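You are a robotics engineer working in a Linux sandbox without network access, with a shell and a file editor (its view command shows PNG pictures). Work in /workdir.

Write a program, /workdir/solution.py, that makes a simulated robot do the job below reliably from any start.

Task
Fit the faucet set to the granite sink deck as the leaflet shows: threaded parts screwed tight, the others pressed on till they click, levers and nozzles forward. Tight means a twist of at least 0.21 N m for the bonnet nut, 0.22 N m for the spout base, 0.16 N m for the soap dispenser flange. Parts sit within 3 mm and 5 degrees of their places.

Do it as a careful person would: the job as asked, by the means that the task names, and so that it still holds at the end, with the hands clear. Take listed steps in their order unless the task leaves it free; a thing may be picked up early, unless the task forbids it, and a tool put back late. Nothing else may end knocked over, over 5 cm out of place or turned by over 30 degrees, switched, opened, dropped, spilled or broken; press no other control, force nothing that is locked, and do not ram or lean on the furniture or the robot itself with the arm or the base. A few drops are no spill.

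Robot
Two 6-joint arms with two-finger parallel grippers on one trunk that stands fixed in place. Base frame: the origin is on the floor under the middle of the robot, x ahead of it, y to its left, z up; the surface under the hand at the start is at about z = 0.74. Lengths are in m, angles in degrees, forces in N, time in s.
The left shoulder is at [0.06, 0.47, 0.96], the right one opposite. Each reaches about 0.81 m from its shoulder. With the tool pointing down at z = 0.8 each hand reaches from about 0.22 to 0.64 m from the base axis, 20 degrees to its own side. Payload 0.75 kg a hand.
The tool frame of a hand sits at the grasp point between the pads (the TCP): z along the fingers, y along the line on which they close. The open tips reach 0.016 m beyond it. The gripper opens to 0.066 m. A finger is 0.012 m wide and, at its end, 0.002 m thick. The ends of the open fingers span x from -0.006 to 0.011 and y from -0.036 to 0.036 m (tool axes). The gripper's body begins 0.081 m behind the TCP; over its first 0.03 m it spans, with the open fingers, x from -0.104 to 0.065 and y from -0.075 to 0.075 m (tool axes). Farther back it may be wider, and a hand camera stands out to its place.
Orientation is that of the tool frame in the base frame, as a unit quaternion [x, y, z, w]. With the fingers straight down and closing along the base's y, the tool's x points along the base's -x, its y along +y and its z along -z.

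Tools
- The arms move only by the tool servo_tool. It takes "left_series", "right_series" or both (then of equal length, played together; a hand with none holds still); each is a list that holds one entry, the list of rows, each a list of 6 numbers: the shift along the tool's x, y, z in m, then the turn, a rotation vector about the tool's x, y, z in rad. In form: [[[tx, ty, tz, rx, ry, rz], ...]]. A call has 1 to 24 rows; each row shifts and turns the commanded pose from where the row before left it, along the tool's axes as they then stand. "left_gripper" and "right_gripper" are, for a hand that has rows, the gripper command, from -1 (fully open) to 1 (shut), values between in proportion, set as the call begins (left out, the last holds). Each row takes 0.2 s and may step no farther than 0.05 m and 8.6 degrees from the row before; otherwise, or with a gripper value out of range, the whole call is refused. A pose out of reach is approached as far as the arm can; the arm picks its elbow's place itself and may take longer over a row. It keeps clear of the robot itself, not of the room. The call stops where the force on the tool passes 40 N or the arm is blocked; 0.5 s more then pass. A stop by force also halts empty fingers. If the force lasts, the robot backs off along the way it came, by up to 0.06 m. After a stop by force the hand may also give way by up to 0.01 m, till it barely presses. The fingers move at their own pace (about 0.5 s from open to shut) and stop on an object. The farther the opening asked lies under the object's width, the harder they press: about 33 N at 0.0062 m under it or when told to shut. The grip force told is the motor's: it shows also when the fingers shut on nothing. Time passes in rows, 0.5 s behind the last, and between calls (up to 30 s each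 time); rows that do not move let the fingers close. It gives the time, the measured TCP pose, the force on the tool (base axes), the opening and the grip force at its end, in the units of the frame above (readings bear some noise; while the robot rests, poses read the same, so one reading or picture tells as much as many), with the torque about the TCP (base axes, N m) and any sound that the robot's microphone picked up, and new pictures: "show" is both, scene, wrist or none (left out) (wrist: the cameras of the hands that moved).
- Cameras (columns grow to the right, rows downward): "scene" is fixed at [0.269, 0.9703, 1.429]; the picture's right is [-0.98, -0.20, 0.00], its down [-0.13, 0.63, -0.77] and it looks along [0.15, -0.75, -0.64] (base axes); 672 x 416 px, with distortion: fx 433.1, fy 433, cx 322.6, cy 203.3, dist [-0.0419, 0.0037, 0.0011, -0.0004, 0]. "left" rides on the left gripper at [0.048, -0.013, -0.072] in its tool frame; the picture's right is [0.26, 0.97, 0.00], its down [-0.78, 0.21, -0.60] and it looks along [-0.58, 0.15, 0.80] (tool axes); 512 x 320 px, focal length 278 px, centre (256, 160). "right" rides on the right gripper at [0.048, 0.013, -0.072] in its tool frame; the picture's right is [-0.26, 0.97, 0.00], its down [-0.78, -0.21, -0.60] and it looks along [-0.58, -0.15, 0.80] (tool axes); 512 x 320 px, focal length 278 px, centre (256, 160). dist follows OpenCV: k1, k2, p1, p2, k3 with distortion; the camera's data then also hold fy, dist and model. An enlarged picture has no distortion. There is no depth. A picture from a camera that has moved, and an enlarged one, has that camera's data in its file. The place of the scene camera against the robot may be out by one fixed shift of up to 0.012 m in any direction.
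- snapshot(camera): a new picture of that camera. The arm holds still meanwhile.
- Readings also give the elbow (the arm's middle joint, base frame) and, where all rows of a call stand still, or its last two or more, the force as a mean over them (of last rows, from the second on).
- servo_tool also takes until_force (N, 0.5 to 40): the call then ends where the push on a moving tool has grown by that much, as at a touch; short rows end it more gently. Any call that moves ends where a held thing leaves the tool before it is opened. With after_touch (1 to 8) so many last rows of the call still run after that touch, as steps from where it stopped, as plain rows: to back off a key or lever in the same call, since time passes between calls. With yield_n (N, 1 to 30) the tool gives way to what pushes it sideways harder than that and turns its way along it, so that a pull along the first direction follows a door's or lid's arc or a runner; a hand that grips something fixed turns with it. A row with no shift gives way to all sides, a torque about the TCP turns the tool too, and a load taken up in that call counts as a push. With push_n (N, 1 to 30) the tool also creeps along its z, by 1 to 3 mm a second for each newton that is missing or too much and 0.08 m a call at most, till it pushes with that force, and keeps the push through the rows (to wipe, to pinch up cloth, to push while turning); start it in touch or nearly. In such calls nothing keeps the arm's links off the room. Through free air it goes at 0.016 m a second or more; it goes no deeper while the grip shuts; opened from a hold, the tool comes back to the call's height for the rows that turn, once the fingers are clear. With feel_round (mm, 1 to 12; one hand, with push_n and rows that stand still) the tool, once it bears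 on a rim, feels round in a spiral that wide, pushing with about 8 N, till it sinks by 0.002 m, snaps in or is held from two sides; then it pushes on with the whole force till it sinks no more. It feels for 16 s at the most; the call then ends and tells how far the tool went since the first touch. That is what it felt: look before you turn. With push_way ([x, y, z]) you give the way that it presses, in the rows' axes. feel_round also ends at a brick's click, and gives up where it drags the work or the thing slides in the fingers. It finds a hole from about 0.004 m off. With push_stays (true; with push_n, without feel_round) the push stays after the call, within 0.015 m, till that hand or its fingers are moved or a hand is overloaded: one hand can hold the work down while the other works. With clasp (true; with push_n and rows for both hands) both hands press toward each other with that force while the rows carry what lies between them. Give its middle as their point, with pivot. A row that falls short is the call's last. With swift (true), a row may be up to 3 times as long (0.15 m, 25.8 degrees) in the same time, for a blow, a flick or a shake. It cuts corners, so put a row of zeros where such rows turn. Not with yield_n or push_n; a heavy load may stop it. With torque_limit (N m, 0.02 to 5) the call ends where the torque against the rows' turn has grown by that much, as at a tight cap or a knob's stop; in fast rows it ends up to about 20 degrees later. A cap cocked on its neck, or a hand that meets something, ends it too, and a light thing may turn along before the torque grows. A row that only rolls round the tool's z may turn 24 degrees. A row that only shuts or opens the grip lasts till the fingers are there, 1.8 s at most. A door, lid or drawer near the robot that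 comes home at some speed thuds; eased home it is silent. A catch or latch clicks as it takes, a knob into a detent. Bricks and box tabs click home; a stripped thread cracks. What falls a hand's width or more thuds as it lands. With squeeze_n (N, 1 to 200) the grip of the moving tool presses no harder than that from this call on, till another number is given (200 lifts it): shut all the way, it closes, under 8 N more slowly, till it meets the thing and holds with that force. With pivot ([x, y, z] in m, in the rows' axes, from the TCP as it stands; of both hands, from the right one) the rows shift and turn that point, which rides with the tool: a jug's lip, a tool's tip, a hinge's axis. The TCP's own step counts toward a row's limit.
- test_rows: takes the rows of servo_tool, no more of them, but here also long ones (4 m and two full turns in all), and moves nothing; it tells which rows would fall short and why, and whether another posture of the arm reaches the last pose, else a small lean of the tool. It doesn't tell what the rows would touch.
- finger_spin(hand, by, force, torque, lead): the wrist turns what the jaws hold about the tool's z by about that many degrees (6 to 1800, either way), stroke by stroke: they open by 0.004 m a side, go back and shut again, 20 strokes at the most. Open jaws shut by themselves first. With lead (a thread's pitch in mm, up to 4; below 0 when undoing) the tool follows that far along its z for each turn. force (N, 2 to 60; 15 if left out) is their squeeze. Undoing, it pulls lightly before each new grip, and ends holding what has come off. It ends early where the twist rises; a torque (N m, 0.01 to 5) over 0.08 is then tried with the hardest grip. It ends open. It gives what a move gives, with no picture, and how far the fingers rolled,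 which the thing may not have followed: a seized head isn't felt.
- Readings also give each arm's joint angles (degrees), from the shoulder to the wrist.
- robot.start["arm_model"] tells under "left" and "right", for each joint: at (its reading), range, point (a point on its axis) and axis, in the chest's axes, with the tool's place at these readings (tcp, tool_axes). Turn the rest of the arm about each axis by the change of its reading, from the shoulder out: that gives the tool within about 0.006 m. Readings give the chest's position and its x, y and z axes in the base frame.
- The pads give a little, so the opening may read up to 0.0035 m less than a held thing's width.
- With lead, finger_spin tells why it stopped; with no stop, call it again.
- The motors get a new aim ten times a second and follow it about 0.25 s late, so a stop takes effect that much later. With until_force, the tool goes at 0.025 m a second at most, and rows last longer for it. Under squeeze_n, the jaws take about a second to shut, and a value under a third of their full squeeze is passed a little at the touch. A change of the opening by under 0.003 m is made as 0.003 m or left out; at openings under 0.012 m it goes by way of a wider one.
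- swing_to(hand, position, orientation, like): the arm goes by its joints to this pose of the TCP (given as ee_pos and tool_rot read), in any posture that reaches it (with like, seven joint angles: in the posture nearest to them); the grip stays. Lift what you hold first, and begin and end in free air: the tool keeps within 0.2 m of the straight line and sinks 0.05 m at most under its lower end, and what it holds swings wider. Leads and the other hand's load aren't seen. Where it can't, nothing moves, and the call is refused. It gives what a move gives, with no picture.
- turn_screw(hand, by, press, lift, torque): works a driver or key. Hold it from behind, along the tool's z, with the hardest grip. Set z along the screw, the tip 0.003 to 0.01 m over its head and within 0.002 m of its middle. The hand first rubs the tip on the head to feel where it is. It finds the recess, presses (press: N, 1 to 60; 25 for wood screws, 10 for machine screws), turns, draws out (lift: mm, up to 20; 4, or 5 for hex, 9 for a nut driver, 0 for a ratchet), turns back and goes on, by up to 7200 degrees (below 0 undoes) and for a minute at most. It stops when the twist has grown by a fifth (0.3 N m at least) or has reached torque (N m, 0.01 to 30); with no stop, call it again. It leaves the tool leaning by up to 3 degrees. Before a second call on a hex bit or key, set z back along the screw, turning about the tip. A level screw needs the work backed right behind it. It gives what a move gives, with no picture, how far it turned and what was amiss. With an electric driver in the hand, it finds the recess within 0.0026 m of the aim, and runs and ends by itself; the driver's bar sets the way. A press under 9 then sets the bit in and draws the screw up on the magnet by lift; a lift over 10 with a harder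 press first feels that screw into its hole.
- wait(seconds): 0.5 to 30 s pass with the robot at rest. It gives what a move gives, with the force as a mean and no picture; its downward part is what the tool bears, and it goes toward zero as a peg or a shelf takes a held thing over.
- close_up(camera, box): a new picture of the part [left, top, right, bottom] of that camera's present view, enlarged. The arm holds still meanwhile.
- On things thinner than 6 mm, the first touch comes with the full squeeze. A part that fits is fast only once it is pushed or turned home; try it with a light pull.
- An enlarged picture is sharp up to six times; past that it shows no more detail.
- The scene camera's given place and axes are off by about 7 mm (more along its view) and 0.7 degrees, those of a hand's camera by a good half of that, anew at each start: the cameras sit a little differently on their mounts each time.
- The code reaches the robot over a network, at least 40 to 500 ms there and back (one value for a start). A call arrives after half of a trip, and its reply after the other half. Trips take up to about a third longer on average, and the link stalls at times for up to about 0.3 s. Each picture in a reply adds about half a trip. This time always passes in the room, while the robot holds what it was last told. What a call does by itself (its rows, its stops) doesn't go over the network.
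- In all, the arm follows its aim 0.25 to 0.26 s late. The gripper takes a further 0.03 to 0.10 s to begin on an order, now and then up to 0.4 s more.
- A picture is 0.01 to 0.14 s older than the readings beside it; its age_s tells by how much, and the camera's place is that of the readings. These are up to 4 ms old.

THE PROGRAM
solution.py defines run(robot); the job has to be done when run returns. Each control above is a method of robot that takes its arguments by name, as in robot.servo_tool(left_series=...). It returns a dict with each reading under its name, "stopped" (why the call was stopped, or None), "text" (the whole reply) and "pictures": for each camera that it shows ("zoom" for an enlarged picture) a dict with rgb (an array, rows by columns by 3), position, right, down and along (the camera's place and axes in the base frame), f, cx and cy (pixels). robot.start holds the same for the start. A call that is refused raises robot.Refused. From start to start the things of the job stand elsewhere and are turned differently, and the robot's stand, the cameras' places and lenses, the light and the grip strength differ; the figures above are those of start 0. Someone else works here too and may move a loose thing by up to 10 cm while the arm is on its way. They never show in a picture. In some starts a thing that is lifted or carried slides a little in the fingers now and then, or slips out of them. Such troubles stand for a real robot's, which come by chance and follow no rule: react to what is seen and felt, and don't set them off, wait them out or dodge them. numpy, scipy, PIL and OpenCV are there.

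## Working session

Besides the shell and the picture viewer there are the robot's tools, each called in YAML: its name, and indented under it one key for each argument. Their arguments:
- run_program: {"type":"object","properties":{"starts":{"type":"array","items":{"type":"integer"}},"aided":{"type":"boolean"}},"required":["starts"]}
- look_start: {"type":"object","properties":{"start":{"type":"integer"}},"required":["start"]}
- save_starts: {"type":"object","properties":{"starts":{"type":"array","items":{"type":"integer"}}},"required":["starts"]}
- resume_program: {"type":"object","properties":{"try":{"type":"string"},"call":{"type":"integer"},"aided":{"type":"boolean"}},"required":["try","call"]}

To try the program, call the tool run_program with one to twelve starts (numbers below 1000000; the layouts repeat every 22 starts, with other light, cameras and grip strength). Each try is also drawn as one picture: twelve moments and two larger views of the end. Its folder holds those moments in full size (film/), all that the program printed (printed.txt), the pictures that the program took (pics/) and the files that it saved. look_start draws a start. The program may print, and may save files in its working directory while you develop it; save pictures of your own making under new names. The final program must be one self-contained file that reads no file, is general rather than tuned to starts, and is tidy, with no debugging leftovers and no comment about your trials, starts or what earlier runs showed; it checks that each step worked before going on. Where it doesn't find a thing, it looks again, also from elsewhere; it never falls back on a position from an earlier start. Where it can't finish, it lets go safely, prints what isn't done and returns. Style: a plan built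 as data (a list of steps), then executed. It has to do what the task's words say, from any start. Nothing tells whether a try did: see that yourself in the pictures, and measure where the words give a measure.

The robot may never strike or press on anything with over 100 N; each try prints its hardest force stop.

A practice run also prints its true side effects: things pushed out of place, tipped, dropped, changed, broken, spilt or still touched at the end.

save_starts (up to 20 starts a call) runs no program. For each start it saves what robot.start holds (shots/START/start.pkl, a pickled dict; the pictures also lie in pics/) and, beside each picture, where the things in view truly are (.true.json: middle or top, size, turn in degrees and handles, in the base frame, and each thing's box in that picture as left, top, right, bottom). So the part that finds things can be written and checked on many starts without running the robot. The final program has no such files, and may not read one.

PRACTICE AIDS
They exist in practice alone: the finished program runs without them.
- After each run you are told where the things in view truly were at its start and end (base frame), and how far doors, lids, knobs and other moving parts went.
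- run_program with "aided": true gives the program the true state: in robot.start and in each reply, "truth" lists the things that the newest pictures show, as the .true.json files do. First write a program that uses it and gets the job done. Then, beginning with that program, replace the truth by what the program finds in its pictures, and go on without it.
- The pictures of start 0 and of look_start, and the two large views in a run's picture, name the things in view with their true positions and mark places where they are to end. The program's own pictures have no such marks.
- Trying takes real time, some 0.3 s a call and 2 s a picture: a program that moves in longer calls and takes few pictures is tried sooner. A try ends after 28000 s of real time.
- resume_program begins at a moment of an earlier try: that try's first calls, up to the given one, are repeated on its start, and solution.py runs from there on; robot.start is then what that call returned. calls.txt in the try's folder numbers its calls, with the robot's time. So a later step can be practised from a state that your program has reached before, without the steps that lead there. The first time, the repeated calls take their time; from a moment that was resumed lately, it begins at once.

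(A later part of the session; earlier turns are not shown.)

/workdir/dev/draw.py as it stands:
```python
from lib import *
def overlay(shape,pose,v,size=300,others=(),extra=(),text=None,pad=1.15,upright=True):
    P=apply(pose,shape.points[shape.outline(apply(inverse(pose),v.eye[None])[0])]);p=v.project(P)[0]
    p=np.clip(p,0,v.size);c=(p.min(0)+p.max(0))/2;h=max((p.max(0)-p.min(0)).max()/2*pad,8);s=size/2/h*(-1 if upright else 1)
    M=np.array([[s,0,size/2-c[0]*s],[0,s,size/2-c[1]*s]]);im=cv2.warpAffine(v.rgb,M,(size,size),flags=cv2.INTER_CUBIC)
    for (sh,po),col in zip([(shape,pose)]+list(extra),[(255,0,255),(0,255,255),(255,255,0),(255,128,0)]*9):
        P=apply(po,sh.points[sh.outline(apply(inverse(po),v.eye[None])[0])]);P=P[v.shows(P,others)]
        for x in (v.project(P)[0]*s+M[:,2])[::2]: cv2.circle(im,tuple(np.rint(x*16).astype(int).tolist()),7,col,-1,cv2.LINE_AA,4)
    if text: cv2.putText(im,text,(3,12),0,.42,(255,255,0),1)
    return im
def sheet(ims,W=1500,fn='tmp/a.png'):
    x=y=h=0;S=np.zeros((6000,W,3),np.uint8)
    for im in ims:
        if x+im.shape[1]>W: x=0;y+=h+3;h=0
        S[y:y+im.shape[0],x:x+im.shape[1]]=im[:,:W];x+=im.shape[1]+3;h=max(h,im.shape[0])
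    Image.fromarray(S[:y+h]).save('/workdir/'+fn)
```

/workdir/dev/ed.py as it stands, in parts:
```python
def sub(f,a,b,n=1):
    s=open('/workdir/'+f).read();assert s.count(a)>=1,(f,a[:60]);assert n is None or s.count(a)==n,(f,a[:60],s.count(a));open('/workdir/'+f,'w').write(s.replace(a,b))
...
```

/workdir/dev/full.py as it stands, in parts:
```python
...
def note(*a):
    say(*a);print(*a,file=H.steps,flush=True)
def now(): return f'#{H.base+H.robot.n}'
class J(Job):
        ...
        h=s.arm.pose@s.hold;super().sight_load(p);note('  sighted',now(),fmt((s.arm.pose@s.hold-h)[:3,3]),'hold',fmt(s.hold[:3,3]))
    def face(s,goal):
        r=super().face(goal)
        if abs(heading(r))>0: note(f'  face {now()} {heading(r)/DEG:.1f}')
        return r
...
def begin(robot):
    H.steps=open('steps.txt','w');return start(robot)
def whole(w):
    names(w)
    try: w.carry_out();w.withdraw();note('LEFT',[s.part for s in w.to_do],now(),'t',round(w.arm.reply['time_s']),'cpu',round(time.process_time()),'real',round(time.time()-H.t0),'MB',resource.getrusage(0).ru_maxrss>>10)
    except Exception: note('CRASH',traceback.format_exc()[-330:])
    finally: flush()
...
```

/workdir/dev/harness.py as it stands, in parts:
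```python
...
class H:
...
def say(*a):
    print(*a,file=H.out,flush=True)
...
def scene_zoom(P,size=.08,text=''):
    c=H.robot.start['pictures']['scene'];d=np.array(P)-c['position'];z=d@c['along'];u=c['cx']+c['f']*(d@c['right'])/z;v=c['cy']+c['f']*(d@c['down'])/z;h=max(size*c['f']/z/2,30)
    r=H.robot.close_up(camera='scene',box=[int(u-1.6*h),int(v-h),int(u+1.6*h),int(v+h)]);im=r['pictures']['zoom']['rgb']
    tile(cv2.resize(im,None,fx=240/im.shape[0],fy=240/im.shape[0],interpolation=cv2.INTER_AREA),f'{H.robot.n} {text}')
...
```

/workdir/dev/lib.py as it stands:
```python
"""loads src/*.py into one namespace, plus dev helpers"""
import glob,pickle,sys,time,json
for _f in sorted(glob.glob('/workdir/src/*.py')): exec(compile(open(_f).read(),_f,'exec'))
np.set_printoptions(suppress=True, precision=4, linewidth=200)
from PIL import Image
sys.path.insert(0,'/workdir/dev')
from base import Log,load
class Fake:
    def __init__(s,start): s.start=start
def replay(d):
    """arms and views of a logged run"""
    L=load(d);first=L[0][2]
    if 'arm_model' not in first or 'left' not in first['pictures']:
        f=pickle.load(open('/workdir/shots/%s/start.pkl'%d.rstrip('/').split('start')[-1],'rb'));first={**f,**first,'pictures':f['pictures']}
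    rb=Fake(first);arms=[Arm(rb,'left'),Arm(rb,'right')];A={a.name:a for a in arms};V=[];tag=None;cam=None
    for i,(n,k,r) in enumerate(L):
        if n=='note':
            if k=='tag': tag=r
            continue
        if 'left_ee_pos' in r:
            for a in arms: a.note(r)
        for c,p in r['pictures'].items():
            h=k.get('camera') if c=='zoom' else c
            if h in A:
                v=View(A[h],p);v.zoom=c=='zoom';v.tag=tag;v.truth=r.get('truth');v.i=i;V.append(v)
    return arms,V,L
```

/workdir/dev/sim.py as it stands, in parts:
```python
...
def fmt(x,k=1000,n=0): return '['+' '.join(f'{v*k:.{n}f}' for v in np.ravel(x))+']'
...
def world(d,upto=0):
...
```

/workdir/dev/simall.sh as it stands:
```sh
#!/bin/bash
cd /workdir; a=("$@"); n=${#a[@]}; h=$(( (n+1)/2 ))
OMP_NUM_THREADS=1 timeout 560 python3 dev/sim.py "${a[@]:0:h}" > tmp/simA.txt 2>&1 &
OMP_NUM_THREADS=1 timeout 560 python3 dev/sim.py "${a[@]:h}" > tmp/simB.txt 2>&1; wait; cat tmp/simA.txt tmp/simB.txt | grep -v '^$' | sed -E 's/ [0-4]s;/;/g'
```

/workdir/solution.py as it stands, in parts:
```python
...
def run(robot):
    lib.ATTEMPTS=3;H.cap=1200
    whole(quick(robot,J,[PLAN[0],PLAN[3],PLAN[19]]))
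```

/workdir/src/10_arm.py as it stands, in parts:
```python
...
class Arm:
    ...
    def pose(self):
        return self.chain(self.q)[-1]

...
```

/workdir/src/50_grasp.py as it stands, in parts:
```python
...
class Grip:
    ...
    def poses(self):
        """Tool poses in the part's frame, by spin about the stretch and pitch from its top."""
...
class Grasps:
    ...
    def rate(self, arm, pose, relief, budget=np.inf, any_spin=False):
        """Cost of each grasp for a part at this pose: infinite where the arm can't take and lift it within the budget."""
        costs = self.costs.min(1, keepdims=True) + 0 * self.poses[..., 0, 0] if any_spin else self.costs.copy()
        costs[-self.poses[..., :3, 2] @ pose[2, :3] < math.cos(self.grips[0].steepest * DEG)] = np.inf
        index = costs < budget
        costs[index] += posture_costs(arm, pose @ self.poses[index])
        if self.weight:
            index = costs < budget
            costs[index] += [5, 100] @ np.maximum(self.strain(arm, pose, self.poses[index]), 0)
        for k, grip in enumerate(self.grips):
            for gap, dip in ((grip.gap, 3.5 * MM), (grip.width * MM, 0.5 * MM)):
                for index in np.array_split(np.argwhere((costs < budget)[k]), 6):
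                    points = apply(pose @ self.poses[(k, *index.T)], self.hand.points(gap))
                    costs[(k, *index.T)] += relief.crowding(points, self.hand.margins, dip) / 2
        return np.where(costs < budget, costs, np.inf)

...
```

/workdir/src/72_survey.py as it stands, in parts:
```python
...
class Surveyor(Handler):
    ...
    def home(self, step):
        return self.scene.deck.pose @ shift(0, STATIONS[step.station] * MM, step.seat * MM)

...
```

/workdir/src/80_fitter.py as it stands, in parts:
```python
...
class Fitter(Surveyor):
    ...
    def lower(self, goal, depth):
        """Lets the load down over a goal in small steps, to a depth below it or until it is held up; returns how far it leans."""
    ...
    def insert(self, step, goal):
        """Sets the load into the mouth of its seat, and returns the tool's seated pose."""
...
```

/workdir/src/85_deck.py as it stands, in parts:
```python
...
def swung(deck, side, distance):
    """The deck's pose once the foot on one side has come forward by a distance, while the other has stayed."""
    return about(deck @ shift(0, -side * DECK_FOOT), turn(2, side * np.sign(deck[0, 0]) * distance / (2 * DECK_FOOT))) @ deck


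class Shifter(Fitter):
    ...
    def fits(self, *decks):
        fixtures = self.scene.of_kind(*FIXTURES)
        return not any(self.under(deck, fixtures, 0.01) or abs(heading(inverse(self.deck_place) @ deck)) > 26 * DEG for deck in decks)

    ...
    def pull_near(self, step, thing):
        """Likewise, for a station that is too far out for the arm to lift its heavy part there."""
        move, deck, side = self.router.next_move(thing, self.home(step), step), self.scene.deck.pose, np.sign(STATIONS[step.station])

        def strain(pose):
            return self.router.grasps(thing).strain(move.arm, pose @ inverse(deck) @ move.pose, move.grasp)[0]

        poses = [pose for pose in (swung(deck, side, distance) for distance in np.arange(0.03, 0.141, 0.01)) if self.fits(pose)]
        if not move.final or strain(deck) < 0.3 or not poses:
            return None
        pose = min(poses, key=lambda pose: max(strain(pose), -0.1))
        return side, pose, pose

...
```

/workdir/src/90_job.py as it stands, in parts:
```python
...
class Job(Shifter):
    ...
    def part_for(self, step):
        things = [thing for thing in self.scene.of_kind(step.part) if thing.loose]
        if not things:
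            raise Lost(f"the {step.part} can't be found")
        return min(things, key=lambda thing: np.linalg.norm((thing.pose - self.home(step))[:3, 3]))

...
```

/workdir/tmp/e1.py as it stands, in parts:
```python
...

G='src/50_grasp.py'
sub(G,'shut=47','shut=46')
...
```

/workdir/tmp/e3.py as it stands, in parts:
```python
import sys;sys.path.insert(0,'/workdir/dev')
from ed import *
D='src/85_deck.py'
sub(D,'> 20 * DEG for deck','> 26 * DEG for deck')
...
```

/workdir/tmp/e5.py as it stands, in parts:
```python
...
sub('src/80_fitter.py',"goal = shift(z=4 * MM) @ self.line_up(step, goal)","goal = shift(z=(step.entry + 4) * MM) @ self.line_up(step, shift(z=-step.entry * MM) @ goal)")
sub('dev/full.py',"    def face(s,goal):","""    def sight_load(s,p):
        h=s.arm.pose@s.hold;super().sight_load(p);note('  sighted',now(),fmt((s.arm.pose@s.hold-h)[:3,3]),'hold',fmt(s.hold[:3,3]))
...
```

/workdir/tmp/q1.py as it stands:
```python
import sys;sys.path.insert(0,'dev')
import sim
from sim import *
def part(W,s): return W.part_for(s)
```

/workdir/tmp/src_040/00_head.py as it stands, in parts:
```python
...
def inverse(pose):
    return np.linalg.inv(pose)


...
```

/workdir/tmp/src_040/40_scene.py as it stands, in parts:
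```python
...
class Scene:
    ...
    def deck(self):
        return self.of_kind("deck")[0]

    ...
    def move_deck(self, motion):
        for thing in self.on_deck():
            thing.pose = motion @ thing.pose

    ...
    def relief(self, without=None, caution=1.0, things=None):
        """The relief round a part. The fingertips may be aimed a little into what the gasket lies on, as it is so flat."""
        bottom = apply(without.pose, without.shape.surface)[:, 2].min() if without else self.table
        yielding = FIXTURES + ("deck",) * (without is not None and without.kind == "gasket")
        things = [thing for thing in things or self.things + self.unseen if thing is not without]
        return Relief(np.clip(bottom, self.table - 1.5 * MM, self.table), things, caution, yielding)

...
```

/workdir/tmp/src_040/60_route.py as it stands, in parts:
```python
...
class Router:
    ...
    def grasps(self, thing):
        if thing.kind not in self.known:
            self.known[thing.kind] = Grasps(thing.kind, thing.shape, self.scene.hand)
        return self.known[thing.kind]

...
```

```bash
cd /workdir; cat > tmp/p6.py <<'EOF'
from q1 import *
for n in (7,12,19,0):
  W=world(n,19);s=PLAN[19];t=W.part_for(s);g=W.router.grasps(t);d0=W.scene.deck.pose;a=W.arms[0]
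  c1=g.rate(a,t.pose,W.scene.relief(t))
  for d,d2 in ((0,0),(.07,0),(.11,0),(.14,0),(.11,.06),(.11,.11)):
    D1=swung(swung(d0,-1,d),1,d2);W.scene.move_deck(D1@inverse(W.scene.deck.pose));home=W.home(s)
    c=c1+g.rate(a,home,W.scene.relief(t));I=np.isfinite(c);st=g.strain(a,home,g.poses[I])[0];cc=c[I];ix=np.argwhere(I)
    f=lambda k:'g%d s%d p%d c%.1f st%.1f'%(ix[k][0],SPINS[ix[k][1]]/DEG,PITCHES[ix[k][2]]/DEG,cc[k],st[k])
    print(n,d,d2,fmt(home[:2,3]),f(cc.argmin()),'|',f((cc+10*np.maximum(st,0)).argmin()),'|',f(st.argmin()))
EOF
OMP_NUM_THREADS=1 python3 tmp/p6.py
```

```text
7 0 0 [594 -26] g2 s105 p65 c14.7 st1.4 | g3 s110 p75 c16.0 st1.2 | g3 s305 p-80 c33.5 st0.8
7 0.07 0 [551 -30] g2 s95 p59 c8.9 st0.8 | g3 s105 p80 c10.8 st0.3 | g3 s295 p-80 c23.1 st0.2
7 0.11 0 [526 -36] g1 s95 p50 c7.2 st0.7 | g3 s95 p80 c7.8 st0.1 | g3 s115 p80 c14.7 st-0.0
7 0.14 0 [509 -43] g1 s95 p45 c6.6 st0.6 | g3 s90 p80 c7.1 st-0.0 | g3 s295 p-75 c24.2 st-0.2
7 0.11 0.06 [505 -41] g1 s95 p50 c6.3 st0.5 | g3 s100 p65 c7.2 st0.0 | g3 s295 p-75 c23.5 st-0.3
7 0.11 0.11 [486 -42] g1 s95 p50 c5.6 st0.4 | g2 s100 p59 c5.8 st0.0 | g3 s305 p-80 c29.7 st-0.6
12 0 0 [558 -47] g2 s100 p65 c12.5 st1.2 | g3 s105 p75 c13.6 st1.0 | g3 s300 p-80 c27.4 st0.6
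12 0.07 0 [515 -52] g1 s95 p50 c7.9 st0.8 | g3 s100 p80 c8.8 st0.2 | g3 s290 p-75 c22.4 st0.0
12 0.11 0 [491 -58] g1 s90 p50 c6.5 st0.5 | g3 s90 p80 c6.9 st-0.0 | g3 s295 p-80 c21.7 st-0.2
12 0.14 0 [473 -66] g1 s90 p45 c6.0 st0.5 | g3 s85 p80 c7.0 st-0.1 | g3 s290 p-75 c22.4 st-0.3
12 0.11 0.06 [469 -64] g1 s95 p50 c5.6 st0.3 | g3 s90 p65 c6.1 st0.0 | g3 s295 p-75 c25.9 st-0.4
12 0.11 0.11 [450 -65] g1 s95 p50 c4.9 st0.2 | g2 s95 p59 c5.2 st-0.0 | g3 s300 p-75 c27.0 st-0.7
19 0 0 [588 -5] g2 s110 p59 c12.8 st1.1 | g3 s115 p70 c14.6 st0.8 | g3 s300 p-75 c25.7 st0.6
19 0.07 0 [544 -6] g3 s105 p65 c8.5 st0.0 | g3 s105 p65 c8.5 st0.0 | g3 s300 p-75 c27.7 st-0.3
19 0.11 0 [519 -11] g2 s100 p50 c7.4 st0.1 | g2 s105 p50 c7.5 st0.0 | g3 s290 p-75 c20.6 st-0.6
19 0.14 0 [502 -17] g1 s100 p45 c7.1 st0.0 | g1 s105 p45 c7.3 st0.0 | g3 s300 p-75 c25.5 st-0.7
19 0.11 0.06 [497 -15] g1 s105 p45 c6.5 st-0.0 | g1 s105 p45 c6.5 st-0.0 | g3 s300 p-75 c25.7 st-0.9
19 0.11 0.11 [479 -15] g1 s100 p45 c6.4 st-0.1 | g1 s100 p45 c6.4 st-0.1 | g3 s300 p-75 c23.2 st-1.1
0 0 0 [612 146] g1 s270 p50 c8.2 st0.8 | g3 s270 p59 c9.1 st0.6 | g3 s270 p59 c9.1 st0.6
0 0.07 0 [569 150] g1 s270 p40 c5.2 st0.3 | g1 s275 p40 c5.7 st0.2 | g3 s270 p59 c6.8 st0.2
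0 0.11 0 [545 156] g1 s270 p35 c3.1 st0.0 | g1 s270 p35 c3.1 st0.0 | g1 s275 p40 c4.8 st-0.2
0 0.14 0 [527 163] g1 s270 p35 c3.0 st-0.3 | g1 s270 p35 c3.0 st-0.3 | g1 s275 p40 c4.8 st-0.5
0 0.11 0.06 [523 161] g1 s270 p35 c2.8 st-0.8 | g1 s270 p35 c2.8 st-0.8 | g3 s270 p59 c5.9 st-1.1
0 0.11 0.11 [504 162] g1 s270 p35 c2.8 st-1.5 | g1 s270 p35 c2.8 st-1.5 | g3 s270 p59 c6.0 st-1.9
```

```bash
cd /workdir; cat > tmp/e4.py <<'EOF'
import sys;sys.path.insert(0,'/workdir/dev')
from ed import *
D='src/85_deck.py'
sub(D,'> 26 * DEG for deck','> 21 * DEG for deck')
sub(D,'np.arange(0.03, 0.141, 0.01)','np.arange(0.03, 0.116, 0.0085)')
sub(D,'np.arange(0.03, 0.116, 0.0085)','np.linspace(0.035, 0.115, 9)')
sub('src/50_grasp.py','[5, 100] @','[8, 100] @')
F='dev/full.py'
sub(F,"    def face(s,goal):","""    def lower(s,goal,depth):
        r=super().lower(goal,depth);note(f'  lower {now()} lean {fmt(r/DEG,1)} at',fmt((s.arm.pose@s.hold-s.home(PLAN[0]))[:3,3]),'aim',fmt((goal-s.home(PLAN[0]))[:2,3]),'gap',s.arm.gap)
        try: scene_zoom(goal[:3,3],.05,'lower')
        except Exception as e: say('nopic',e)
        return r
    def tow(s,step,thing):
        p=thing.pose;r=super().tow(step,thing)
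        if r: note('  TOW',now(),fmt((thing.pose-p)[:3,3]))
        return r
    def face(s,goal):""")
EOF
python3 tmp/e4.py;  dev/simall.sh $(for i in 0 1 4 7 9 12 13 19; do echo $i:19; done); dev/simall.sh $(seq 0 3) | cut -c1-600; grep -n "def scene_zoom" -A12 dev/harness.py
```

```text
== 0 spout: [cover]r3 (DRAG -1 [-56 9] -21 True) l3 (lean1 pad0.01 up0.4 end-0.9 q5 52 n46) (vis0.4) 21s; [cover]r3 (DRAG -1 [55 -9] -0 True) 38 calls 22 s
== 1 spout: l20 (TOW [-42 3 0]) l9 (lean0 pad0.09 up0.0 end-1.6 q5 53 n35) (lean0 pad0.09 up-2.1 end-0.2 q5 48 n35) 14s;  29 calls 14 s
== 4 spout: l7 (TOW [-20 -2 0]) l4 (lean1 pad0.04 up-0.1 end-2.1 q5 69 n33) (lean0 pad0.04 up-2.5 end-1.6 q5 61 n9) 14s;  29 calls 15 s
== 7 spout: [cover]l1 (DRAG -1 [-56 -9] 21 True) l8 (lean42 pad0.02 up-0.7 end-0.1 q5 1 n37) (vis0.0) 26s; [cover]l1 (DRAG -1 [55 9] 0 True) 41 calls 27 s
== 9 spout: l12 (TOW [-36 2 -0]) l7 (lean1 pad0.06 up-0.1 end0.0 q5 53 n37) (vis0.0) 11s;  28 calls 11 s
== 12 spout: [cover]l1 (DRAG -1 [-56 -10] 21 True) l7 (lean39 pad0.01 up-0.4 end-0.2 q5 1 n37) (vis0.0) 30s; [cover]l1 (DRAG -1 [55 10] 0 True) 41 calls 32 s
== 13 spout: l8 (lean1 pad0.09 up-0.2 end-1.8 q5 49 n35) (lean0 pad0.09 up-2.2 end-0.1 q5 45 n35) 10s;  20 calls 10 s
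== 19 spout: [cover]l1 (DRAG -1 [-42 -2] 15 True) l9 (TOW [-19 6 -0]) l7 (lean1 pad0.04 up-0.2 end-0.0 q5 32 n32) (vis0.0) 14s; [cover]l1 (DRAG -1 [42 2] 0 True) 50 calls 15 s
== 0 blue cartridge: r4> l1; nut: l2 (str75); hot lever: l2 (top35); blue button: r4> l1; red button: l3 (top35); cap: l6> r3 (top40) 7s; cover: r3 (top40); holder: r5> l0; pump: r7> l4 (look0.6) 23s; sprayer: l10 l0 27s; spout: [cover]r3 (DRAG -1 [-56 9] -21 True) l3 (lean1 pad0.01 up0.4 end-0.9 q5 52 n46) (vis0.4) 20s; [cover]r3 (DRAG -1 [55 -9] -0 True) 535 calls 117 s
== 1 gasket: r15> l8 6s; blue cartridge: r4> l1; red cartridge: r4> l1; spout base: r4> l1; nut: l3 (str70); escutcheon: r4> l1; cold lever: l2 (top35); blue button: r5> l2 (top35); red button: r4> l1; cover: l5 8s; flange: r2 (str85); holder: r3 (top40); pump: r13> r4 (vis0.4) 9s; pump head: l5> r1 (top30) 7s; sprayer: l15> r11 r18 r10 r9 r6 38s; spout: l20 (TOW [-42 3 0]) l9 (lean0 pad0.09 up0.0 end-1.6 q5 53 n35) (lean0 pad0.09 up-2.1 end-0.2 q5 48 n35) 15s;  610 calls 115 s
== 2 red cartridge: r4> l0; spout base: l1 (str90); nut: r1 (str85); cold lever: r2 (top30); blue button: r1 (top30); red button: r4> l1; cap: [air gap body]l0 (DRAG -1 [-24 -2] 9 True) l2; cover: [cap]l1 (DRAG -1 [24 2] 0 True) l1; pump: r5 (vis0.4) 8s; sprayer: l14> r10 r1 50s; spout: l5 (lean1 pad0.04 up-1.0 end-0.1 q5 52 n37) (vis0.0) 9s;  511 calls 110 s
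== 3 gasket: l11 5s; blue cartridge: r4> l0; red cartridge: r4> l0; blue button: r4> l1; red button: r4> l1; cover: l4 (vis0.3); flange: r2 (str85); pump: r5 (vis0.0) 12s; pump head: l5> r1 (top30) 7s; sprayer: l13> l10 l14 l14 r8 l7 l3 53s; spout: l3 (lean1 pad0.01 up-0.5 end-2.1 q5 72 n33) (lean0 pad0.01 up-2.5 end-2.0 q5 64 n7) 10s;  567 calls 122 s
47:def scene_zoom(P,size=.08,text=''):
48-    c=H.robot.start['pictures']['scene'];d=np.array(P)-c['position'];z=d@c['along'];u=c['cx']+c['f']*(d@c['right'])/z;v=c['cy']+c['f']*(d@c['down'])/z;h=max(size*c['f']/z/2,30)
49-    r=H.robot.close_up(camera='scene',box=[int(u-1.6*h),int(v-h),int(u+1.6*h),int(v+h)]);im=r['pictures']['zoom']['rgb']
50-    tile(cv2.resize(im,None,fx=240/im.shape[0],fy=240/im.shape[0],interpolation=cv2.INTER_AREA),f'{H.robot.n} {text}')
51-def wide(v,text=''):
52-    tile(cv2.resize(v.rgb[::-1,::-1],(384,240),interpolation=cv2.INTER_AREA),f'{H.robot.n} {text}')
53-def resumed(robot,number):
54-    """fills in what robot.start lacks after a resume"""
55-    first=pickle.load(open(f'/workdir/shots/{number}/start.pkl','rb'))
56-    H.first=first;robot.start={**first,**robot.start,'pictures':first['pictures']}
57-def snap(w,tag):
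58-    th=w.scene.things
59-    S=dict(call=H.base+H.robot.n,things=[(t.kind,t.pose,t.loose) for t in th],arm=w.arm and w.arm.name,load=w.load and th.index(w.load),hold=w.hold,grip=w.grip and w.grip.__dict__,
```

```bash
cd /workdir; sed -i 's/\[8, 100\] @/[5, 100] @/' src/50_grasp.py; dev/simall.sh $(for i in 7 12 19 9; do echo $i:19; done); sed -i 's/H.cap=1200/H.cap=1500/' solution.py; cat solution.py; rm -rf tmp/src_041; cp -r src tmp/src_041
```

```text
== 7 spout: [cover]l1 (DRAG -1 [-56 -9] 21 True) l7 (lean2 pad0.03 up-0.2 end-1.8 q5 32 n32) (lean0 pad0.03 up-2.3 end0.6 q5 32 n35) 21s; [cover]l1 (DRAG -1 [55 9] 0 True) 38 calls 22 s
== 12 spout: [cover]l1 (DRAG -1 [-56 -10] 21 True) l6 (lean1 pad0.01 up-1.1 end-1.9 q5 32 n30) (lean0 pad0.01 up-2.4 end0.4 q5 32 n35) 25s; [cover]l1 (DRAG -1 [55 10] 0 True) 38 calls 27 s
== 19 spout: [cover]l1 (DRAG -1 [-47 -3] 17 True) l8 (TOW [-29 10 -0]) l5 (lean1 pad0.03 up-0.2 end-1.7 q5 42 n32) (lean0 pad0.03 up-2.1 end0.2 q5 41 n35) 14s; [cover]l1 (DRAG -1 [47 3] 0 True) 51 calls 16 s
== 9 spout: l11 (TOW [-36 2 -0]) l7 (lean1 pad0.06 up-0.1 end0.1 q5 55 n37) (vis0.0) 12s;  28 calls 12 s
import sys; sys.path.insert(0,'/workdir/dev')
from full import *
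import lib
def run(robot):
    lib.ATTEMPTS=3;H.cap=1500
    whole(quick(robot,J,[PLAN[0],PLAN[3],PLAN[19]]))
```

```bash
cd /workdir; cat > solution.py <<'EOF'
import sys; sys.path.insert(0,'/workdir/dev')
from full import *
import lib
def run(robot):
    lib.ATTEMPTS=4;H.cap=4200
    whole(J(begin(robot),PLAN))
EOF
cp solution.py dev/wrap_whole.py; sed -n 1,46p dev/harness.py | cut -c1-220
```

```text
"""dev wrappers: log of calls, overlays of fits, state snapshots"""
import lib
from lib import *
from draw import overlay,sheet
import os
class H:
    out=None;tiles=[];robot=None;t0=time.time();nsheet=0
def say(*a):
    print(*a,file=H.out,flush=True)
def fmt(x,k=1000,n=1): return '['+' '.join(f'{v*k:.{n}f}' for v in np.ravel(x))+']'
def start(robot):
    H.out=open('out.txt','w');H.robot=Log(robot);H.tiles=[];H.nsheet=0;return H.robot
def flush():
    if H.tiles:
        x=y=h=0;W=1500;S=np.zeros((4000,W,3),np.uint8)
        for im in H.tiles:
            if x+im.shape[1]>W: x=0;y+=h+3;h=0
            S[y:y+im.shape[0],x:x+im.shape[1]]=im[:,:W];x+=im.shape[1]+3;h=max(h,im.shape[0])
        Image.fromarray(S[:y+h]).save(f'sheet{H.nsheet:02d}.jpg',quality=88);H.nsheet+=1;H.tiles=[]
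def tile(im,text=None):
    im=np.ascontiguousarray(im).copy()
    if text: cv2.putText(im,text,(3,12),0,.42,(255,255,0),1)
    H.tiles.append(im)
    if sum(t.shape[0]*t.shape[1] for t in H.tiles)>1500*900: flush()
NAMES={}
_locate=lib.locate
def locate_(shape,pose,views,spread,frame=None,others=(),**k):
    p,s=_locate(shape,pose,views,spread,frame,others,**k)
    if H.out and not getattr(H,'quiet',False):
        n=NAMES.get(id(shape),'deck+');c=shape.middle if frame is None or n!='deck+' else frame[:3,3];m=apply(p,c[None])[0]-apply(pose,c[None])[0]
        say(f'   fit {n} {spread[0]} score {s:.2f} moved {fmt(m)} turned {fmt(Rotation.from_matrix((p@inverse(pose))[:3,:3]).as_rotvec(),1/DEG)} -> {fmt(p[:3,3])}')
        if (spread[0]==3.5 and spread[1]<1 or spread[0]==1) and s<getattr(H,'last',0)+.06: return p,s
        H.last=s
        try: tile(overlay(shape,p,views[-1],size=240,others=others,text=f'{H.base+H.robot.n} {n} {s:.2f}'))
        except Exception as e: say('overlay',e)
    return p,s
lib.locate=locate_;locate=locate_
_call=Arm.call
def call_(self,rows,**o):
    goal=self.target;r=_call(self,rows,**o);e=to_step(inverse(goal)@self.pose)
    extra=[l for l in r['text'].split('\n') if not l.startswith(('left_','right_','time_s','chest','left joints allow','right joints allow','stops so far'))]
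    say(f'{H.base+H.robot.n} t{r["time_s"]:.0f} {self.name[0]} n{len(rows)} {({k:(np.round(v,2).tolist() if k in("push_way","pivot") else v) for k,v in o.items() if k!="show"} or "")} at {fmt(self.pose[:3,3])} err {fmt(s
    return r
Arm.call=call_
def names(w):
    for k,s in w.scene.shapes.items(): NAMES[id(s)]=k
```

run_program:
  starts: [22,23,26,29,31,34,35,41]
  aided: true

```text
start 22: the program ran to its end; ended at 3022 s after 1093 calls; force stops 0; side effects: none; picture: runs/041_start22/film.png
truly, at the start (base frame, m): granite sink deck middle [0.615, 0.182, 0.791], turned 91.0 degrees; red faucet cartridge middle [0.498, -0.139, 0.796], turned -86.0 degrees; handle escutcheon middle [0.33, 0.446, 0.758], turned -55.0 degrees; blue faucet cartridge middle [0.502, -0.195, 0.796], turned -86.0 degrees; handle escutcheon middle [0.309, -0.009, 0.758], turned 180.0 degrees; spout gasket middle [0.383, -0.174, 0.787], turned -86.0 degrees; soap pump middle [0.468, -0.317, 0.748], turned 33.0 degrees; side sprayer middle [0.343, 0.552, 0.754], turned 39.0 degrees; bonnet nut middle [0.482, 0.012, 0.748], turned 140.0 degrees; hot lever handle middle [0.409, 0.396, 0.756], turned 167.0 degrees; red index button middle [0.442, -0.143, 0.779], turned -86.0 degrees; bonnet nut middle [0.378, 0.0, 0.748], turned -85.0 degrees; cold lever handle middle [0.455, 0.124, 0.756], turned 143.0 degrees; blue index button middle [0.446, -0.199, 0.779], turned -86.0 degrees; spout base middle [0.368, 0.254, 0.76], turned 39.0 degrees; gooseneck spout middle [0.585, 0.524, 0.848], turned -88.0 degrees
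truly, at the end (base frame, m): granite sink deck middle [0.611, 0.184, 0.791], turned 90.0 degrees; handle escutcheon middle [0.611, 0.224, 0.826], turned 31.0 degrees; handle escutcheon middle [0.609, 0.065, 0.826], turned -66.0 degrees; spout gasket middle [0.61, 0.145, 0.809], turned 3.0 degrees; soap pump middle [0.612, 0.383, 0.819], turned -156.0 degrees; side sprayer middle [0.617, 0.304, 0.86], turned 90.0 degrees; hot lever handle middle [0.635, 0.064, 0.861], turned 90.0 degrees; red index button middle [0.61, 0.064, 0.879], turned -80.0 degrees; cold lever handle middle [0.636, 0.223, 0.861], turned 89.0 degrees; blue index button middle [0.611, 0.224, 0.879], turned -45.0 degrees; spout base middle [0.611, 0.144, 0.831], turned 140.0 degrees; gooseneck spout middle [0.665, 0.144, 0.923], turned 90.0 degrees; soap dispenser flange middle [0.612, 0.384, 0.82], turned -95.0 degrees; soap pump head middle [0.634, 0.384, 0.858], turned 90.0 degrees; sprayer holder middle [0.612, 0.304, 0.814], turned 55.0 degrees; air gap cover middle [0.61, -0.016, 0.838], turned -106.0 degrees
gasket fitted at the spout stud
blue cartridge fitted at the cold valve
red cartridge: the red cartridge is not where it was
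red cartridge fitted at the hot valve
spout base fitted at the spout stud
nut fitted at the cold valve
nut fitted at the hot valve
escutcheon fitted at the cold valve
escutcheon fitted at the hot valve
cold lever fitted at the cold valve
hot lever fitted at the hot valve
blue button fitted at the cold valve
red button fitted at the hot valve
cap fitted at the air gap body
cover fitted at the air gap body
flange fitted at the soap stud
holder fitted at the sprayer hole
pump fitted at the soap stud
pump head fitted at the soap stud
sprayer fitted at the sprayer hole
spout fitted at the spout stud

start 23: the simulator could not run this start; take another

start 26: the program ran to its end; ended at 3939 s after 1341 calls; force stops 0; side effects: none; picture: runs/041_start26/film.png
truly, at the start (base frame, m): granite sink deck middle [0.555, 0.165, 0.791], turned -90.0 degrees; red faucet cartridge middle [0.537, -0.152, 0.796], turned -90.0 degrees; handle escutcheon middle [0.314, 0.493, 0.758], turned 176.0 degrees; blue faucet cartridge middle [0.537, -0.208, 0.796], turned -90.0 degrees; handle escutcheon middle [0.33, -0.099, 0.758], turned -56.0 degrees; spout gasket middle [0.42, -0.18, 0.787], turned -90.0 degrees; soap pump middle [0.625, -0.303, 0.748], turned -112.0 degrees; side sprayer middle [0.377, 0.535, 0.754], turned -156.0 degrees; bonnet nut middle [0.329, 0.414, 0.748], turned -64.0 degrees; hot lever handle middle [0.471, 0.623, 0.756], turned 154.0 degrees; red index button middle [0.481, -0.152, 0.779], turned -90.0 degrees; bonnet nut middle [0.352, 0.04, 0.748], turned 92.0 degrees; cold lever handle middle [0.387, 0.136, 0.756], turned -138.0 degrees; blue index button middle [0.481, -0.208, 0.779], turned -90.0 degrees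; spout base middle [0.414, 0.355, 0.76], turned 148.0 degrees; gooseneck spout middle [0.607, 0.511, 0.848], turned -91.0 degrees
truly, at the end (base frame, m): granite sink deck middle [0.548, 0.156, 0.791], turned -91.0 degrees; handle escutcheon middle [0.551, 0.275, 0.826], turned 175.0 degrees; handle escutcheon middle [0.546, 0.116, 0.826], turned -16.0 degrees; soap pump middle [0.544, -0.044, 0.819], turned 72.0 degrees; side sprayer middle [0.539, 0.036, 0.86], turned -92.0 degrees; hot lever handle middle [0.526, 0.276, 0.861], turned -91.0 degrees; red index button middle [0.551, 0.276, 0.879], turned 150.0 degrees; cold lever handle middle [0.522, 0.117, 0.861], turned -92.0 degrees; blue index button middle [0.546, 0.116, 0.878], turned -85.0 degrees; spout base middle [0.549, 0.196, 0.831], turned -124.0 degrees; gooseneck spout middle [0.495, 0.197, 0.923], turned -91.0 degrees; soap dispenser flange middle [0.544, -0.044, 0.82], turned -76.0 degrees; soap pump head middle [0.522, -0.044, 0.858], turned -90.0 degrees; sprayer holder middle [0.545, 0.036, 0.814], turned 45.0 degrees; air gap cover middle [0.552, 0.356, 0.837], turned 143.0 degrees
gasket fitted at the spout stud
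blue cartridge fitted at the cold valve
red cartridge fitted at the hot valve
spout base: the spout base is not where it was
spout base fitted at the spout stud
nut fitted at the cold valve
nut fitted at the hot valve
escutcheon fitted at the cold valve
escutcheon fitted at the hot valve
cold lever fitted at the cold valve
hot lever fitted at the hot valve
blue button fitted at the cold valve
red button fitted at the hot valve
cap fitted at the air gap body
cover fitted at the air gap body
flange fitted at the soap stud
holder fitted at the sprayer hole
pump fitted at the soap stud
pump head fitted at the soap stud
sprayer fitted at the sprayer hole
spout fitted at the spout stud

start 29: the program ran to its end; ended at 3344 s after 1358 calls; force stops 2, the hardest at 40 N; side effects: none; picture: runs/041_start29/film.png
truly, at the start (base frame, m): granite sink deck middle [0.598, -0.07, 0.791], turned -92.0 degrees; red faucet cartridge middle [0.537, -0.352, 0.796], turned -90.0 degrees; handle escutcheon middle [0.383, 0.26, 0.758], turned 81.0 degrees; blue faucet cartridge middle [0.537, -0.408, 0.796], turned -90.0 degrees; handle escutcheon middle [0.392, -0.275, 0.758], turned 164.0 degrees; spout gasket middle [0.42, -0.38, 0.787], turned -90.0 degrees; soap pump middle [0.589, -0.492, 0.748], turned 167.0 degrees; side sprayer middle [0.358, 0.375, 0.754], turned -3.0 degrees; bonnet nut middle [0.338, 0.187, 0.748], turned -24.0 degrees; hot lever handle middle [0.471, 0.449, 0.756], turned -169.0 degrees; red index button middle [0.481, -0.352, 0.779], turned -90.0 degrees; bonnet nut middle [0.37, -0.111, 0.748], turned -99.0 degrees; cold lever handle middle [0.459, -0.131, 0.756], turned -10.0 degrees; blue index button middle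 [0.481, -0.408, 0.779], turned -90.0 degrees; spout base middle [0.365, 0.107, 0.76], turned 90.0 degrees; gooseneck spout middle [0.597, 0.267, 0.848], turned -83.0 degrees
truly, at the end (base frame, m): granite sink deck middle [0.592, -0.06, 0.791], turned -91.0 degrees; handle escutcheon middle [0.593, 0.059, 0.826], turned 175.0 degrees; handle escutcheon middle [0.59, -0.101, 0.826], turned 106.0 degrees; soap pump middle [0.588, -0.26, 0.819], turned 17.0 degrees; side sprayer middle [0.584, -0.18, 0.86], turned -91.0 degrees; hot lever handle middle [0.57, 0.059, 0.861], turned -89.0 degrees; red index button middle [0.594, 0.06, 0.879], turned -34.0 degrees; cold lever handle middle [0.567, -0.1, 0.861], turned -92.0 degrees; blue index button middle [0.591, -0.1, 0.879], turned 8.0 degrees; spout base middle [0.593, -0.02, 0.831], turned 97.0 degrees; gooseneck spout middle [0.538, -0.019, 0.923], turned -92.0 degrees; soap dispenser flange middle [0.588, -0.26, 0.82], turned -71.0 degrees; soap pump head middle [0.567, -0.26, 0.858], turned -91.0 degrees; sprayer holder middle [0.59, -0.18, 0.814], turned -103.0 degrees; air gap cover middle [0.595, 0.14, 0.838], turned 43.0 degrees
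gasket: the gasket is not in the fingers
gasket: the gasket is not in the fingers
gasket fitted at the spout stud
blue cartridge fitted at the cold valve
red cartridge fitted at the hot valve
spout base fitted at the spout stud
nut fitted at the cold valve
nut fitted at the hot valve
escutcheon fitted at the cold valve
escutcheon fitted at the hot valve
cold lever fitted at the cold valve
hot lever fitted at the hot valve
blue button fitted at the cold valve
red button fitted at the hot valve
cap fitted at the air gap body
cover fitted at the air gap body
flange fitted at the soap stud
holder fitted at the sprayer hole
pump fitted at the soap stud
pump head fitted at the soap stud
sprayer fitted at the sprayer hole
spout fitted at the spout stud

start 31: the program did not end by itself; ended at 25206 s after 18517 calls; force stops 0; side effects: none; picture: runs/041_start31/film.png
truly, at the start (base frame, m): granite sink deck middle [0.605, 0.065, 0.791], turned -90.0 degrees; red faucet cartridge middle [0.567, -0.302, 0.796], turned -88.0 degrees; handle escutcheon middle [0.336, 0.316, 0.758], turned 128.0 degrees; blue faucet cartridge middle [0.569, -0.358, 0.796], turned -88.0 degrees; handle escutcheon middle [0.338, -0.155, 0.758], turned -29.0 degrees; spout gasket middle [0.451, -0.335, 0.787], turned -88.0 degrees; soap pump middle [0.688, -0.33, 0.748], turned 139.0 degrees; side sprayer middle [0.438, 0.283, 0.755], turned 22.0 degrees; bonnet nut middle [0.426, 0.247, 0.748], turned 169.0 degrees; red index button middle [0.511, -0.304, 0.779], turned -88.0 degrees; bonnet nut middle [0.475, -0.065, 0.748], turned -138.0 degrees; cold lever handle middle [0.297, -0.022, 0.756], turned -179.0 degrees; blue index button middle [0.513, -0.36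, 0.779], turned -88.0 degrees; spout base middle [0.49, 0.141, 0.76], turned 45.0 degrees; gooseneck spout middle [0.63, 0.436, 0.848], turned -95.0 degrees; soap dispenser flange middle [0.361, -0.29, 0.752], turned -142.0 degrees
truly, at the end (base frame, m): granite sink deck middle [0.588, 0.06, 0.791], turned -92.0 degrees; red faucet cartridge middle [0.592, 0.18, 0.837], turned -50.0 degrees; handle escutcheon middle [0.336, 0.316, 0.758], turned 128.0 degrees; blue faucet cartridge middle [0.587, 0.02, 0.837], turned -131.0 degrees; handle escutcheon middle [0.338, -0.155, 0.758], turned -29.0 degrees; spout gasket middle [0.59, 0.1, 0.809], turned 54.0 degrees; soap pump middle [0.688, -0.33, 0.748], turned 139.0 degrees; side sprayer middle [0.438, 0.283, 0.755], turned 22.0 degrees; red index button middle [0.511, -0.304, 0.779], turned -88.0 degrees; bonnet nut middle [0.587, 0.02, 0.833], turned -122.0 degrees; cold lever handle middle [0.297, -0.022, 0.756], turned -179.0 degrees; blue index button middle [0.513, -0.36, 0.779], turned -88.0 degrees; spout base middle [0.59, 0.1, 0.831], turned 16.0 degrees; gooseneck spout middle [0.63, 0.436, 0.848], turned -95.0 degrees; soap dispenser flange middle [0.361, -0.29, 0.752], turned -142.0 degrees; soap pump head middle [0.347, -0.008, 0.751], turned 177.0 degrees
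gasket fitted at the spout stud
blue cartridge fitted at the cold valve
red cartridge fitted at the hot valve
spout base fitted at the spout stud

start 34: the program ran to its end; ended at 3053 s after 1171 calls; force stops 1, the hardest at 41 N; side effects: none; picture: runs/041_start34/film.png
truly, at the start (base frame, m): granite sink deck middle [0.555, -0.085, 0.791], turned -90.0 degrees; red faucet cartridge middle [0.558, -0.44, 0.796], turned -91.0 degrees; handle escutcheon middle [0.439, -0.115, 0.758], turned 168.0 degrees; blue faucet cartridge middle [0.557, -0.496, 0.796], turned -91.0 degrees; handle escutcheon middle [0.337, -0.23, 0.758], turned 118.0 degrees; spout gasket middle [0.441, -0.466, 0.787], turned -91.0 degrees; soap pump middle [0.659, -0.287, 0.748], turned -161.0 degrees; side sprayer middle [0.58, 0.227, 0.754], turned 135.0 degrees; bonnet nut middle [0.338, 0.064, 0.748], turned 96.0 degrees; hot lever handle middle [0.447, 0.137, 0.756], turned 3.0 degrees; red index button middle [0.502, -0.439, 0.779], turned -91.0 degrees; bonnet nut middle [0.656, -0.067, 0.748], turned 127.0 degrees; cold lever handle middle [0.411, -0.215, 0.756], turned -11.0 degrees; blue index button middle [0.501, -0.495, 0.779], turned -91.0 degrees; spout base middle [0.311, 0.269, 0.76], turned -94.0 degrees; gooseneck spout middle [0.524, 0.296, 0.848], turned -89.0 degrees
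truly, at the end (base frame, m): granite sink deck middle [0.475, -0.1, 0.791], turned -81.0 degrees; handle escutcheon middle [0.456, 0.018, 0.826], turned 144.0 degrees; handle escutcheon middle [0.48, -0.141, 0.826], turned 156.0 degrees; spout gasket middle [0.469, -0.062, 0.809], turned -116.0 degrees; soap pump middle [0.659, -0.287, 0.748], turned -161.0 degrees; side sprayer middle [0.58, 0.227, 0.754], turned 135.0 degrees; hot lever handle middle [0.432, 0.014, 0.861], turned -80.0 degrees; red index button middle [0.457, 0.018, 0.879], turned -115.0 degrees; cold lever handle middle [0.457, -0.144, 0.861], turned -81.0 degrees; blue index button middle [0.481, -0.14, 0.879], turned -76.0 degrees; spout base middle [0.469, -0.061, 0.831], turned 175.0 degrees; gooseneck spout middle [0.524, 0.296, 0.848], turned -89.0 degrees; soap dispenser flange middle [0.336, -0.354, 0.752], turned 64.0 degrees; soap pump head middle [0.314, 0.233, 0.751], turned 121.0 degrees; sprayer holder middle [0.402, 0.192, 0.76], turned -39.0 degrees; air gap cap middle [0.444, 0.097, 0.841], turned -41.0 degrees
gasket fitted at the spout stud
blue cartridge fitted at the cold valve
red cartridge fitted at the hot valve
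spout base fitted at the spout stud
nut fitted at the cold valve
nut fitted at the hot valve
escutcheon fitted at the cold valve
escutcheon fitted at the hot valve
cold lever fitted at the cold valve
hot lever fitted at the hot valve
blue button fitted at the cold valve
red button fitted at the hot valve
cap fitted at the air gap body
cover: the cover can't be brought to its station
cover: the cover can't be brought to its station
cover: the cover can't be brought to its station
cover: the cover can't be brought to its station

start 35: the program did not end by itself; ended at 26088 s after 20936 calls; force stops 0; side effects: none; picture: runs/041_start35/film.png
truly, at the start (base frame, m): granite sink deck middle [0.61, 0.09, 0.791], turned -88.0 degrees; red faucet cartridge middle [0.605, -0.231, 0.796], turned -99.0 degrees; handle escutcheon middle [0.46, 0.068, 0.758], turned 2.0 degrees; blue faucet cartridge middle [0.596, -0.286, 0.796], turned -99.0 degrees; handle escutcheon middle [0.397, -0.084, 0.758], turned 81.0 degrees; spout gasket middle [0.485, -0.24, 0.787], turned -99.0 degrees; soap pump middle [0.693, -0.315, 0.749], turned -22.0 degrees; side sprayer middle [0.527, 0.588, 0.754], turned 29.0 degrees; bonnet nut middle [0.467, 0.003, 0.748], turned -53.0 degrees; hot lever handle middle [0.375, 0.483, 0.756], turned -170.0 degrees; red index button middle [0.549, -0.222, 0.779], turned -99.0 degrees; bonnet nut middle [0.404, -0.017, 0.748], turned -80.0 degrees; cold lever handle middle [0.491, 0.296, 0.756], turned -177.0 degrees; blue index button middle [0.54, -0.277, 0.779], turned -99.0 degrees; spout base middle [0.414, 0.233, 0.76], turned -44.0 degrees; gooseneck spout middle [0.606, 0.452, 0.848], turned -89.0 degrees
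truly, at the end (base frame, m): granite sink deck middle [0.623, 0.071, 0.791], turned -85.0 degrees; handle escutcheon middle [0.46, 0.068, 0.758], turned 2.0 degrees; blue faucet cartridge middle [0.627, 0.031, 0.837], turned -78.0 degrees; handle escutcheon middle [0.397, -0.084, 0.758], turned 81.0 degrees; soap pump middle [0.706, -0.318, 0.749], turned -82.0 degrees; side sprayer middle [0.527, 0.588, 0.754], turned 29.0 degrees; bonnet nut middle [0.626, 0.032, 0.833], turned 111.0 degrees; hot lever handle middle [0.375, 0.483, 0.756], turned -170.0 degrees; red index button middle [0.549, -0.222, 0.779], turned -99.0 degrees; bonnet nut middle [0.404, -0.017, 0.748], turned -80.0 degrees; cold lever handle middle [0.491, 0.296, 0.756], turned -177.0 degrees; blue index button middle [0.54, -0.277, 0.779], turned -99.0 degrees; spout base middle [0.62, 0.111, 0.831], turned 27.0 degrees; gooseneck spout middle [0.606, 0.452, 0.848], turned -89.0 degrees; soap dispenser flange middle [0.387, -0.167, 0.752], turned 142.0 degrees; soap pump head middle [0.491, 0.148, 0.751], turned -2.0 degrees
gasket fitted at the spout stud
blue cartridge fitted at the cold valve
red cartridge fitted at the hot valve
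spout base fitted at the spout stud

start 41: the program ran to its end; ended at 2531 s after 1044 calls; force stops 1, the hardest at 40 N; side effects: none; picture: runs/041_start41/film.png
truly, at the start (base frame, m): granite sink deck middle [0.588, -0.041, 0.791], turned -94.0 degrees; red faucet cartridge middle [0.507, -0.333, 0.796], turned -85.0 degrees; handle escutcheon middle [0.369, 0.171, 0.758], turned -179.0 degrees; blue faucet cartridge middle [0.512, -0.389, 0.796], turned -85.0 degrees; handle escutcheon middle [0.343, -0.14, 0.758], turned -164.0 degrees; spout gasket middle [0.393, -0.371, 0.787], turned -85.0 degrees; soap pump middle [0.738, -0.425, 0.748], turned -49.0 degrees; side sprayer middle [0.459, 0.147, 0.754], turned -127.0 degrees; bonnet nut middle [0.365, 0.264, 0.748], turned 151.0 degrees; hot lever handle middle [0.377, -0.039, 0.756], turned 168.0 degrees; red index button middle [0.452, -0.338, 0.779], turned -85.0 degrees; bonnet nut middle [0.425, -0.255, 0.748], turned -109.0 degrees; cold lever handle middle [0.445, -0.147, 0.756], turned -178.0 degrees; blue index button middle [0.456, -0.394, 0.779], turned -85.0 degrees; spout base middle [0.312, -0.067, 0.76], turned -1.0 degrees; gooseneck spout middle [0.615, 0.283, 0.848], turned -86.0 degrees
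truly, at the end (base frame, m): granite sink deck middle [0.588, -0.041, 0.791], turned -94.0 degrees; handle escutcheon middle [0.595, 0.079, 0.826], turned -77.0 degrees; handle escutcheon middle [0.585, -0.081, 0.826], turned 115.0 degrees; spout gasket middle [0.59, -0.001, 0.809], turned -158.0 degrees; soap pump middle [0.738, -0.425, 0.748], turned -49.0 degrees; side sprayer middle [0.459, 0.147, 0.754], turned -127.0 degrees; hot lever handle middle [0.571, 0.08, 0.861], turned -93.0 degrees; red index button middle [0.596, 0.079, 0.879], turned -73.0 degrees; cold lever handle middle [0.561, -0.079, 0.861], turned -93.0 degrees; blue index button middle [0.585, -0.081, 0.879], turned 17.0 degrees; spout base middle [0.59, -0.001, 0.831], turned 97.0 degrees; gooseneck spout middle [0.615, 0.283, 0.848], turned -86.0 degrees; soap dispenser flange middle [0.326, -0.254, 0.752], turned 3.0 degrees; soap pump head middle [0.433, 0.027, 0.751], turned 9.0 degrees; sprayer holder middle [0.445, -0.526, 0.76], turned -115.0 degrees; air gap cap middle [0.601, 0.159, 0.841], turned -78.0 degrees
gasket: the gasket is not in the fingers
gasket fitted at the spout stud
blue cartridge fitted at the cold valve
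red cartridge fitted at the hot valve
spout base fitted at the spout stud
nut fitted at the cold valve
nut fitted at the hot valve
escutcheon: the escutcheon is not in the fingers
escutcheon: the deck can't be found
escutcheon fitted at the cold valve
escutcheon fitted at the hot valve
cold lever fitted at the cold valve
hot lever fitted at the hot valve
blue button fitted at the cold valve
red button fitted at the hot valve
cap fitted at the air gap body
cover: the cover is not where it was
cover: out of reach
cover: out of reach
cover: out of reach
out of reach
```

```bash
cd /workdir; for s in 31 35; do echo == $s; grep -v MOVED runs/041_start$s/steps.txt | tail -8; tail -n 8 runs/041_start$s/out.txt | cut -c1-200; done
```

```text
== 31
STEP 3 spout base #192 t465
  grab #193 l cost 1 grip spout base 14/9.0 tilt 30 at [492 141 761]
  enter #207 calls 6 [-0.4 0.6]
  screw #266 calls 59 twist 0.42
  check #270 h -0.1 turn 0.0 lean 1 | true foot 0 tilt 0
STEP 4 nut #270 t649
  grab #273 r cost 6 grip nut 2.5/9.0 tilt 50 at [480 -65 750]
  enter #292 calls 9 [-0.1 -0.8]
18510 t25197 r n2  at [602.7 25.6 844.7] err [0.3 0.3 0.5] [1.4 -1.1 0.2] F[-5 -7 -0] T[0.07 -0.02 0.05] gap 48.2 
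18511 t25199 r n3  at [602.8 25.8 845.2] err [0.4 0.5 1.0] [1.4 -1.1 0.2] F[-4 -6 0] T[0.07 -0.07 0.02] gap 48.2 
18512 t25200 r n2  at [603.0 25.7 845.3] err [0.6 0.5 1.1] [1.5 -1.2 0.2] F[3 4 0] T[-0.22 0.22 -0.08] gap 28.2 
18513 t25201 r n2  at [602.8 24.4 844.8] err [0.5 -0.9 0.6] [1.0 -1.1 -0.0] F[-4 -5 0] T[0.10 -0.08 0.11] gap 48.2 
18514 t25202 r n3  at [602.8 24.5 845.0] err [0.5 -0.8 0.8] [1.0 -1.1 0.0] F[1 1 -0] T[-0.05 0.07 -0.09] gap 48.2 
18515 t25204 r n2  at [602.4 25.5 845.2] err [0.1 0.3 1.0] [1.2 -1.2 0.1] F[-3 -5 0] T[0.07 -0.18 0.15] gap 28.4 
18516 t25205 r n2  at [602.5 25.6 845.5] err [0.1 0.3 1.3] [1.2 -1.2 0.1] F[-5 -7 0] T[0.04 -0.01 0.05] gap 48.4 
18517 t25206 r n3  at [602.4 25.6 845.8] err [0.1 0.4 1.6] [1.2 -1.2 0.0] F[-6 -8 1] T[0.07 0.00 0.00] gap 48.4 
== 35
  grab #272 l cost 1 grip spout base 14/9.0 tilt 25 at [423 234 758]
  enter #287 calls 7 [-1.1 0.6]
  screw #351 calls 64 twist 0.46
  check #355 h 0.3 turn 0.0 lean 1 | true foot 0 tilt 0
STEP 4 nut #355 t725
  grab #358 r cost 7 grip nut 2.5/9.0 tilt 20 at [478 4 745] > [396 46]
  grab #375 l cost 3 grip nut 2.5/9.0 tilt 35 at [394 45 746]
  enter #395 calls 10 [-1.0 -0.6]
20929 t26078 l n3  at [617.7 54.7 841.2] err [0.4 -0.4 0.5] [-0.6 -0.9 0.2] F[5 -3 1] T[0.11 0.10 -0.11] gap 47.6 
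20930 t26080 l n2  at [617.5 55.1 840.4] err [0.3 -0.1 -0.3] [-0.5 -0.8 0.3] F[4 -2 1] T[0.09 0.08 -0.07] gap 0.0 
20931 t26082 l n2  at [617.5 54.7 840.5] err [0.2 -0.5 -0.2] [-0.6 -0.8 0.3] F[1 -1 0] T[0.02 -0.11 0.04] gap 47.9 
20932 t26083 l n3  at [617.3 54.8 840.4] err [0.1 -0.3 -0.3] [-0.6 -0.7 0.4] F[4 -3 0] T[0.12 0.07 -0.05] gap 47.9 
20933 t26084 l n2  at [615.7 55.3 836.1] err [-1.6 0.1 -4.6] [-0.5 -0.5 0.1] F[1 -0 -0] T[-0.15 -0.15 0.03] gap 0.0 
20934 t26085 l n2  at [612.2 50.2 837.0] err [-5.0 -4.9 -3.7] [-0.3 -0.8 -0.7] F[-6 2 0] T[0.03 -0.05 -0.04] gap 48.3 
20935 t26086 l n3  at [612.6 50.6 837.2] err [-4.6 -4.5 -3.5] [-0.2 -0.9 -0.5] F[-5 2 -0] T[0.00 -0.05 -0.04] gap 48.3 
20936 t26088 l n2  at [614.5 53.7 837.2] err [-2.8 -1.5 -3.4] [-0.2 -0.6 -0.3] F[-9 5 -1] T[-0.08 -0.16 0.13] gap 0.0 
```

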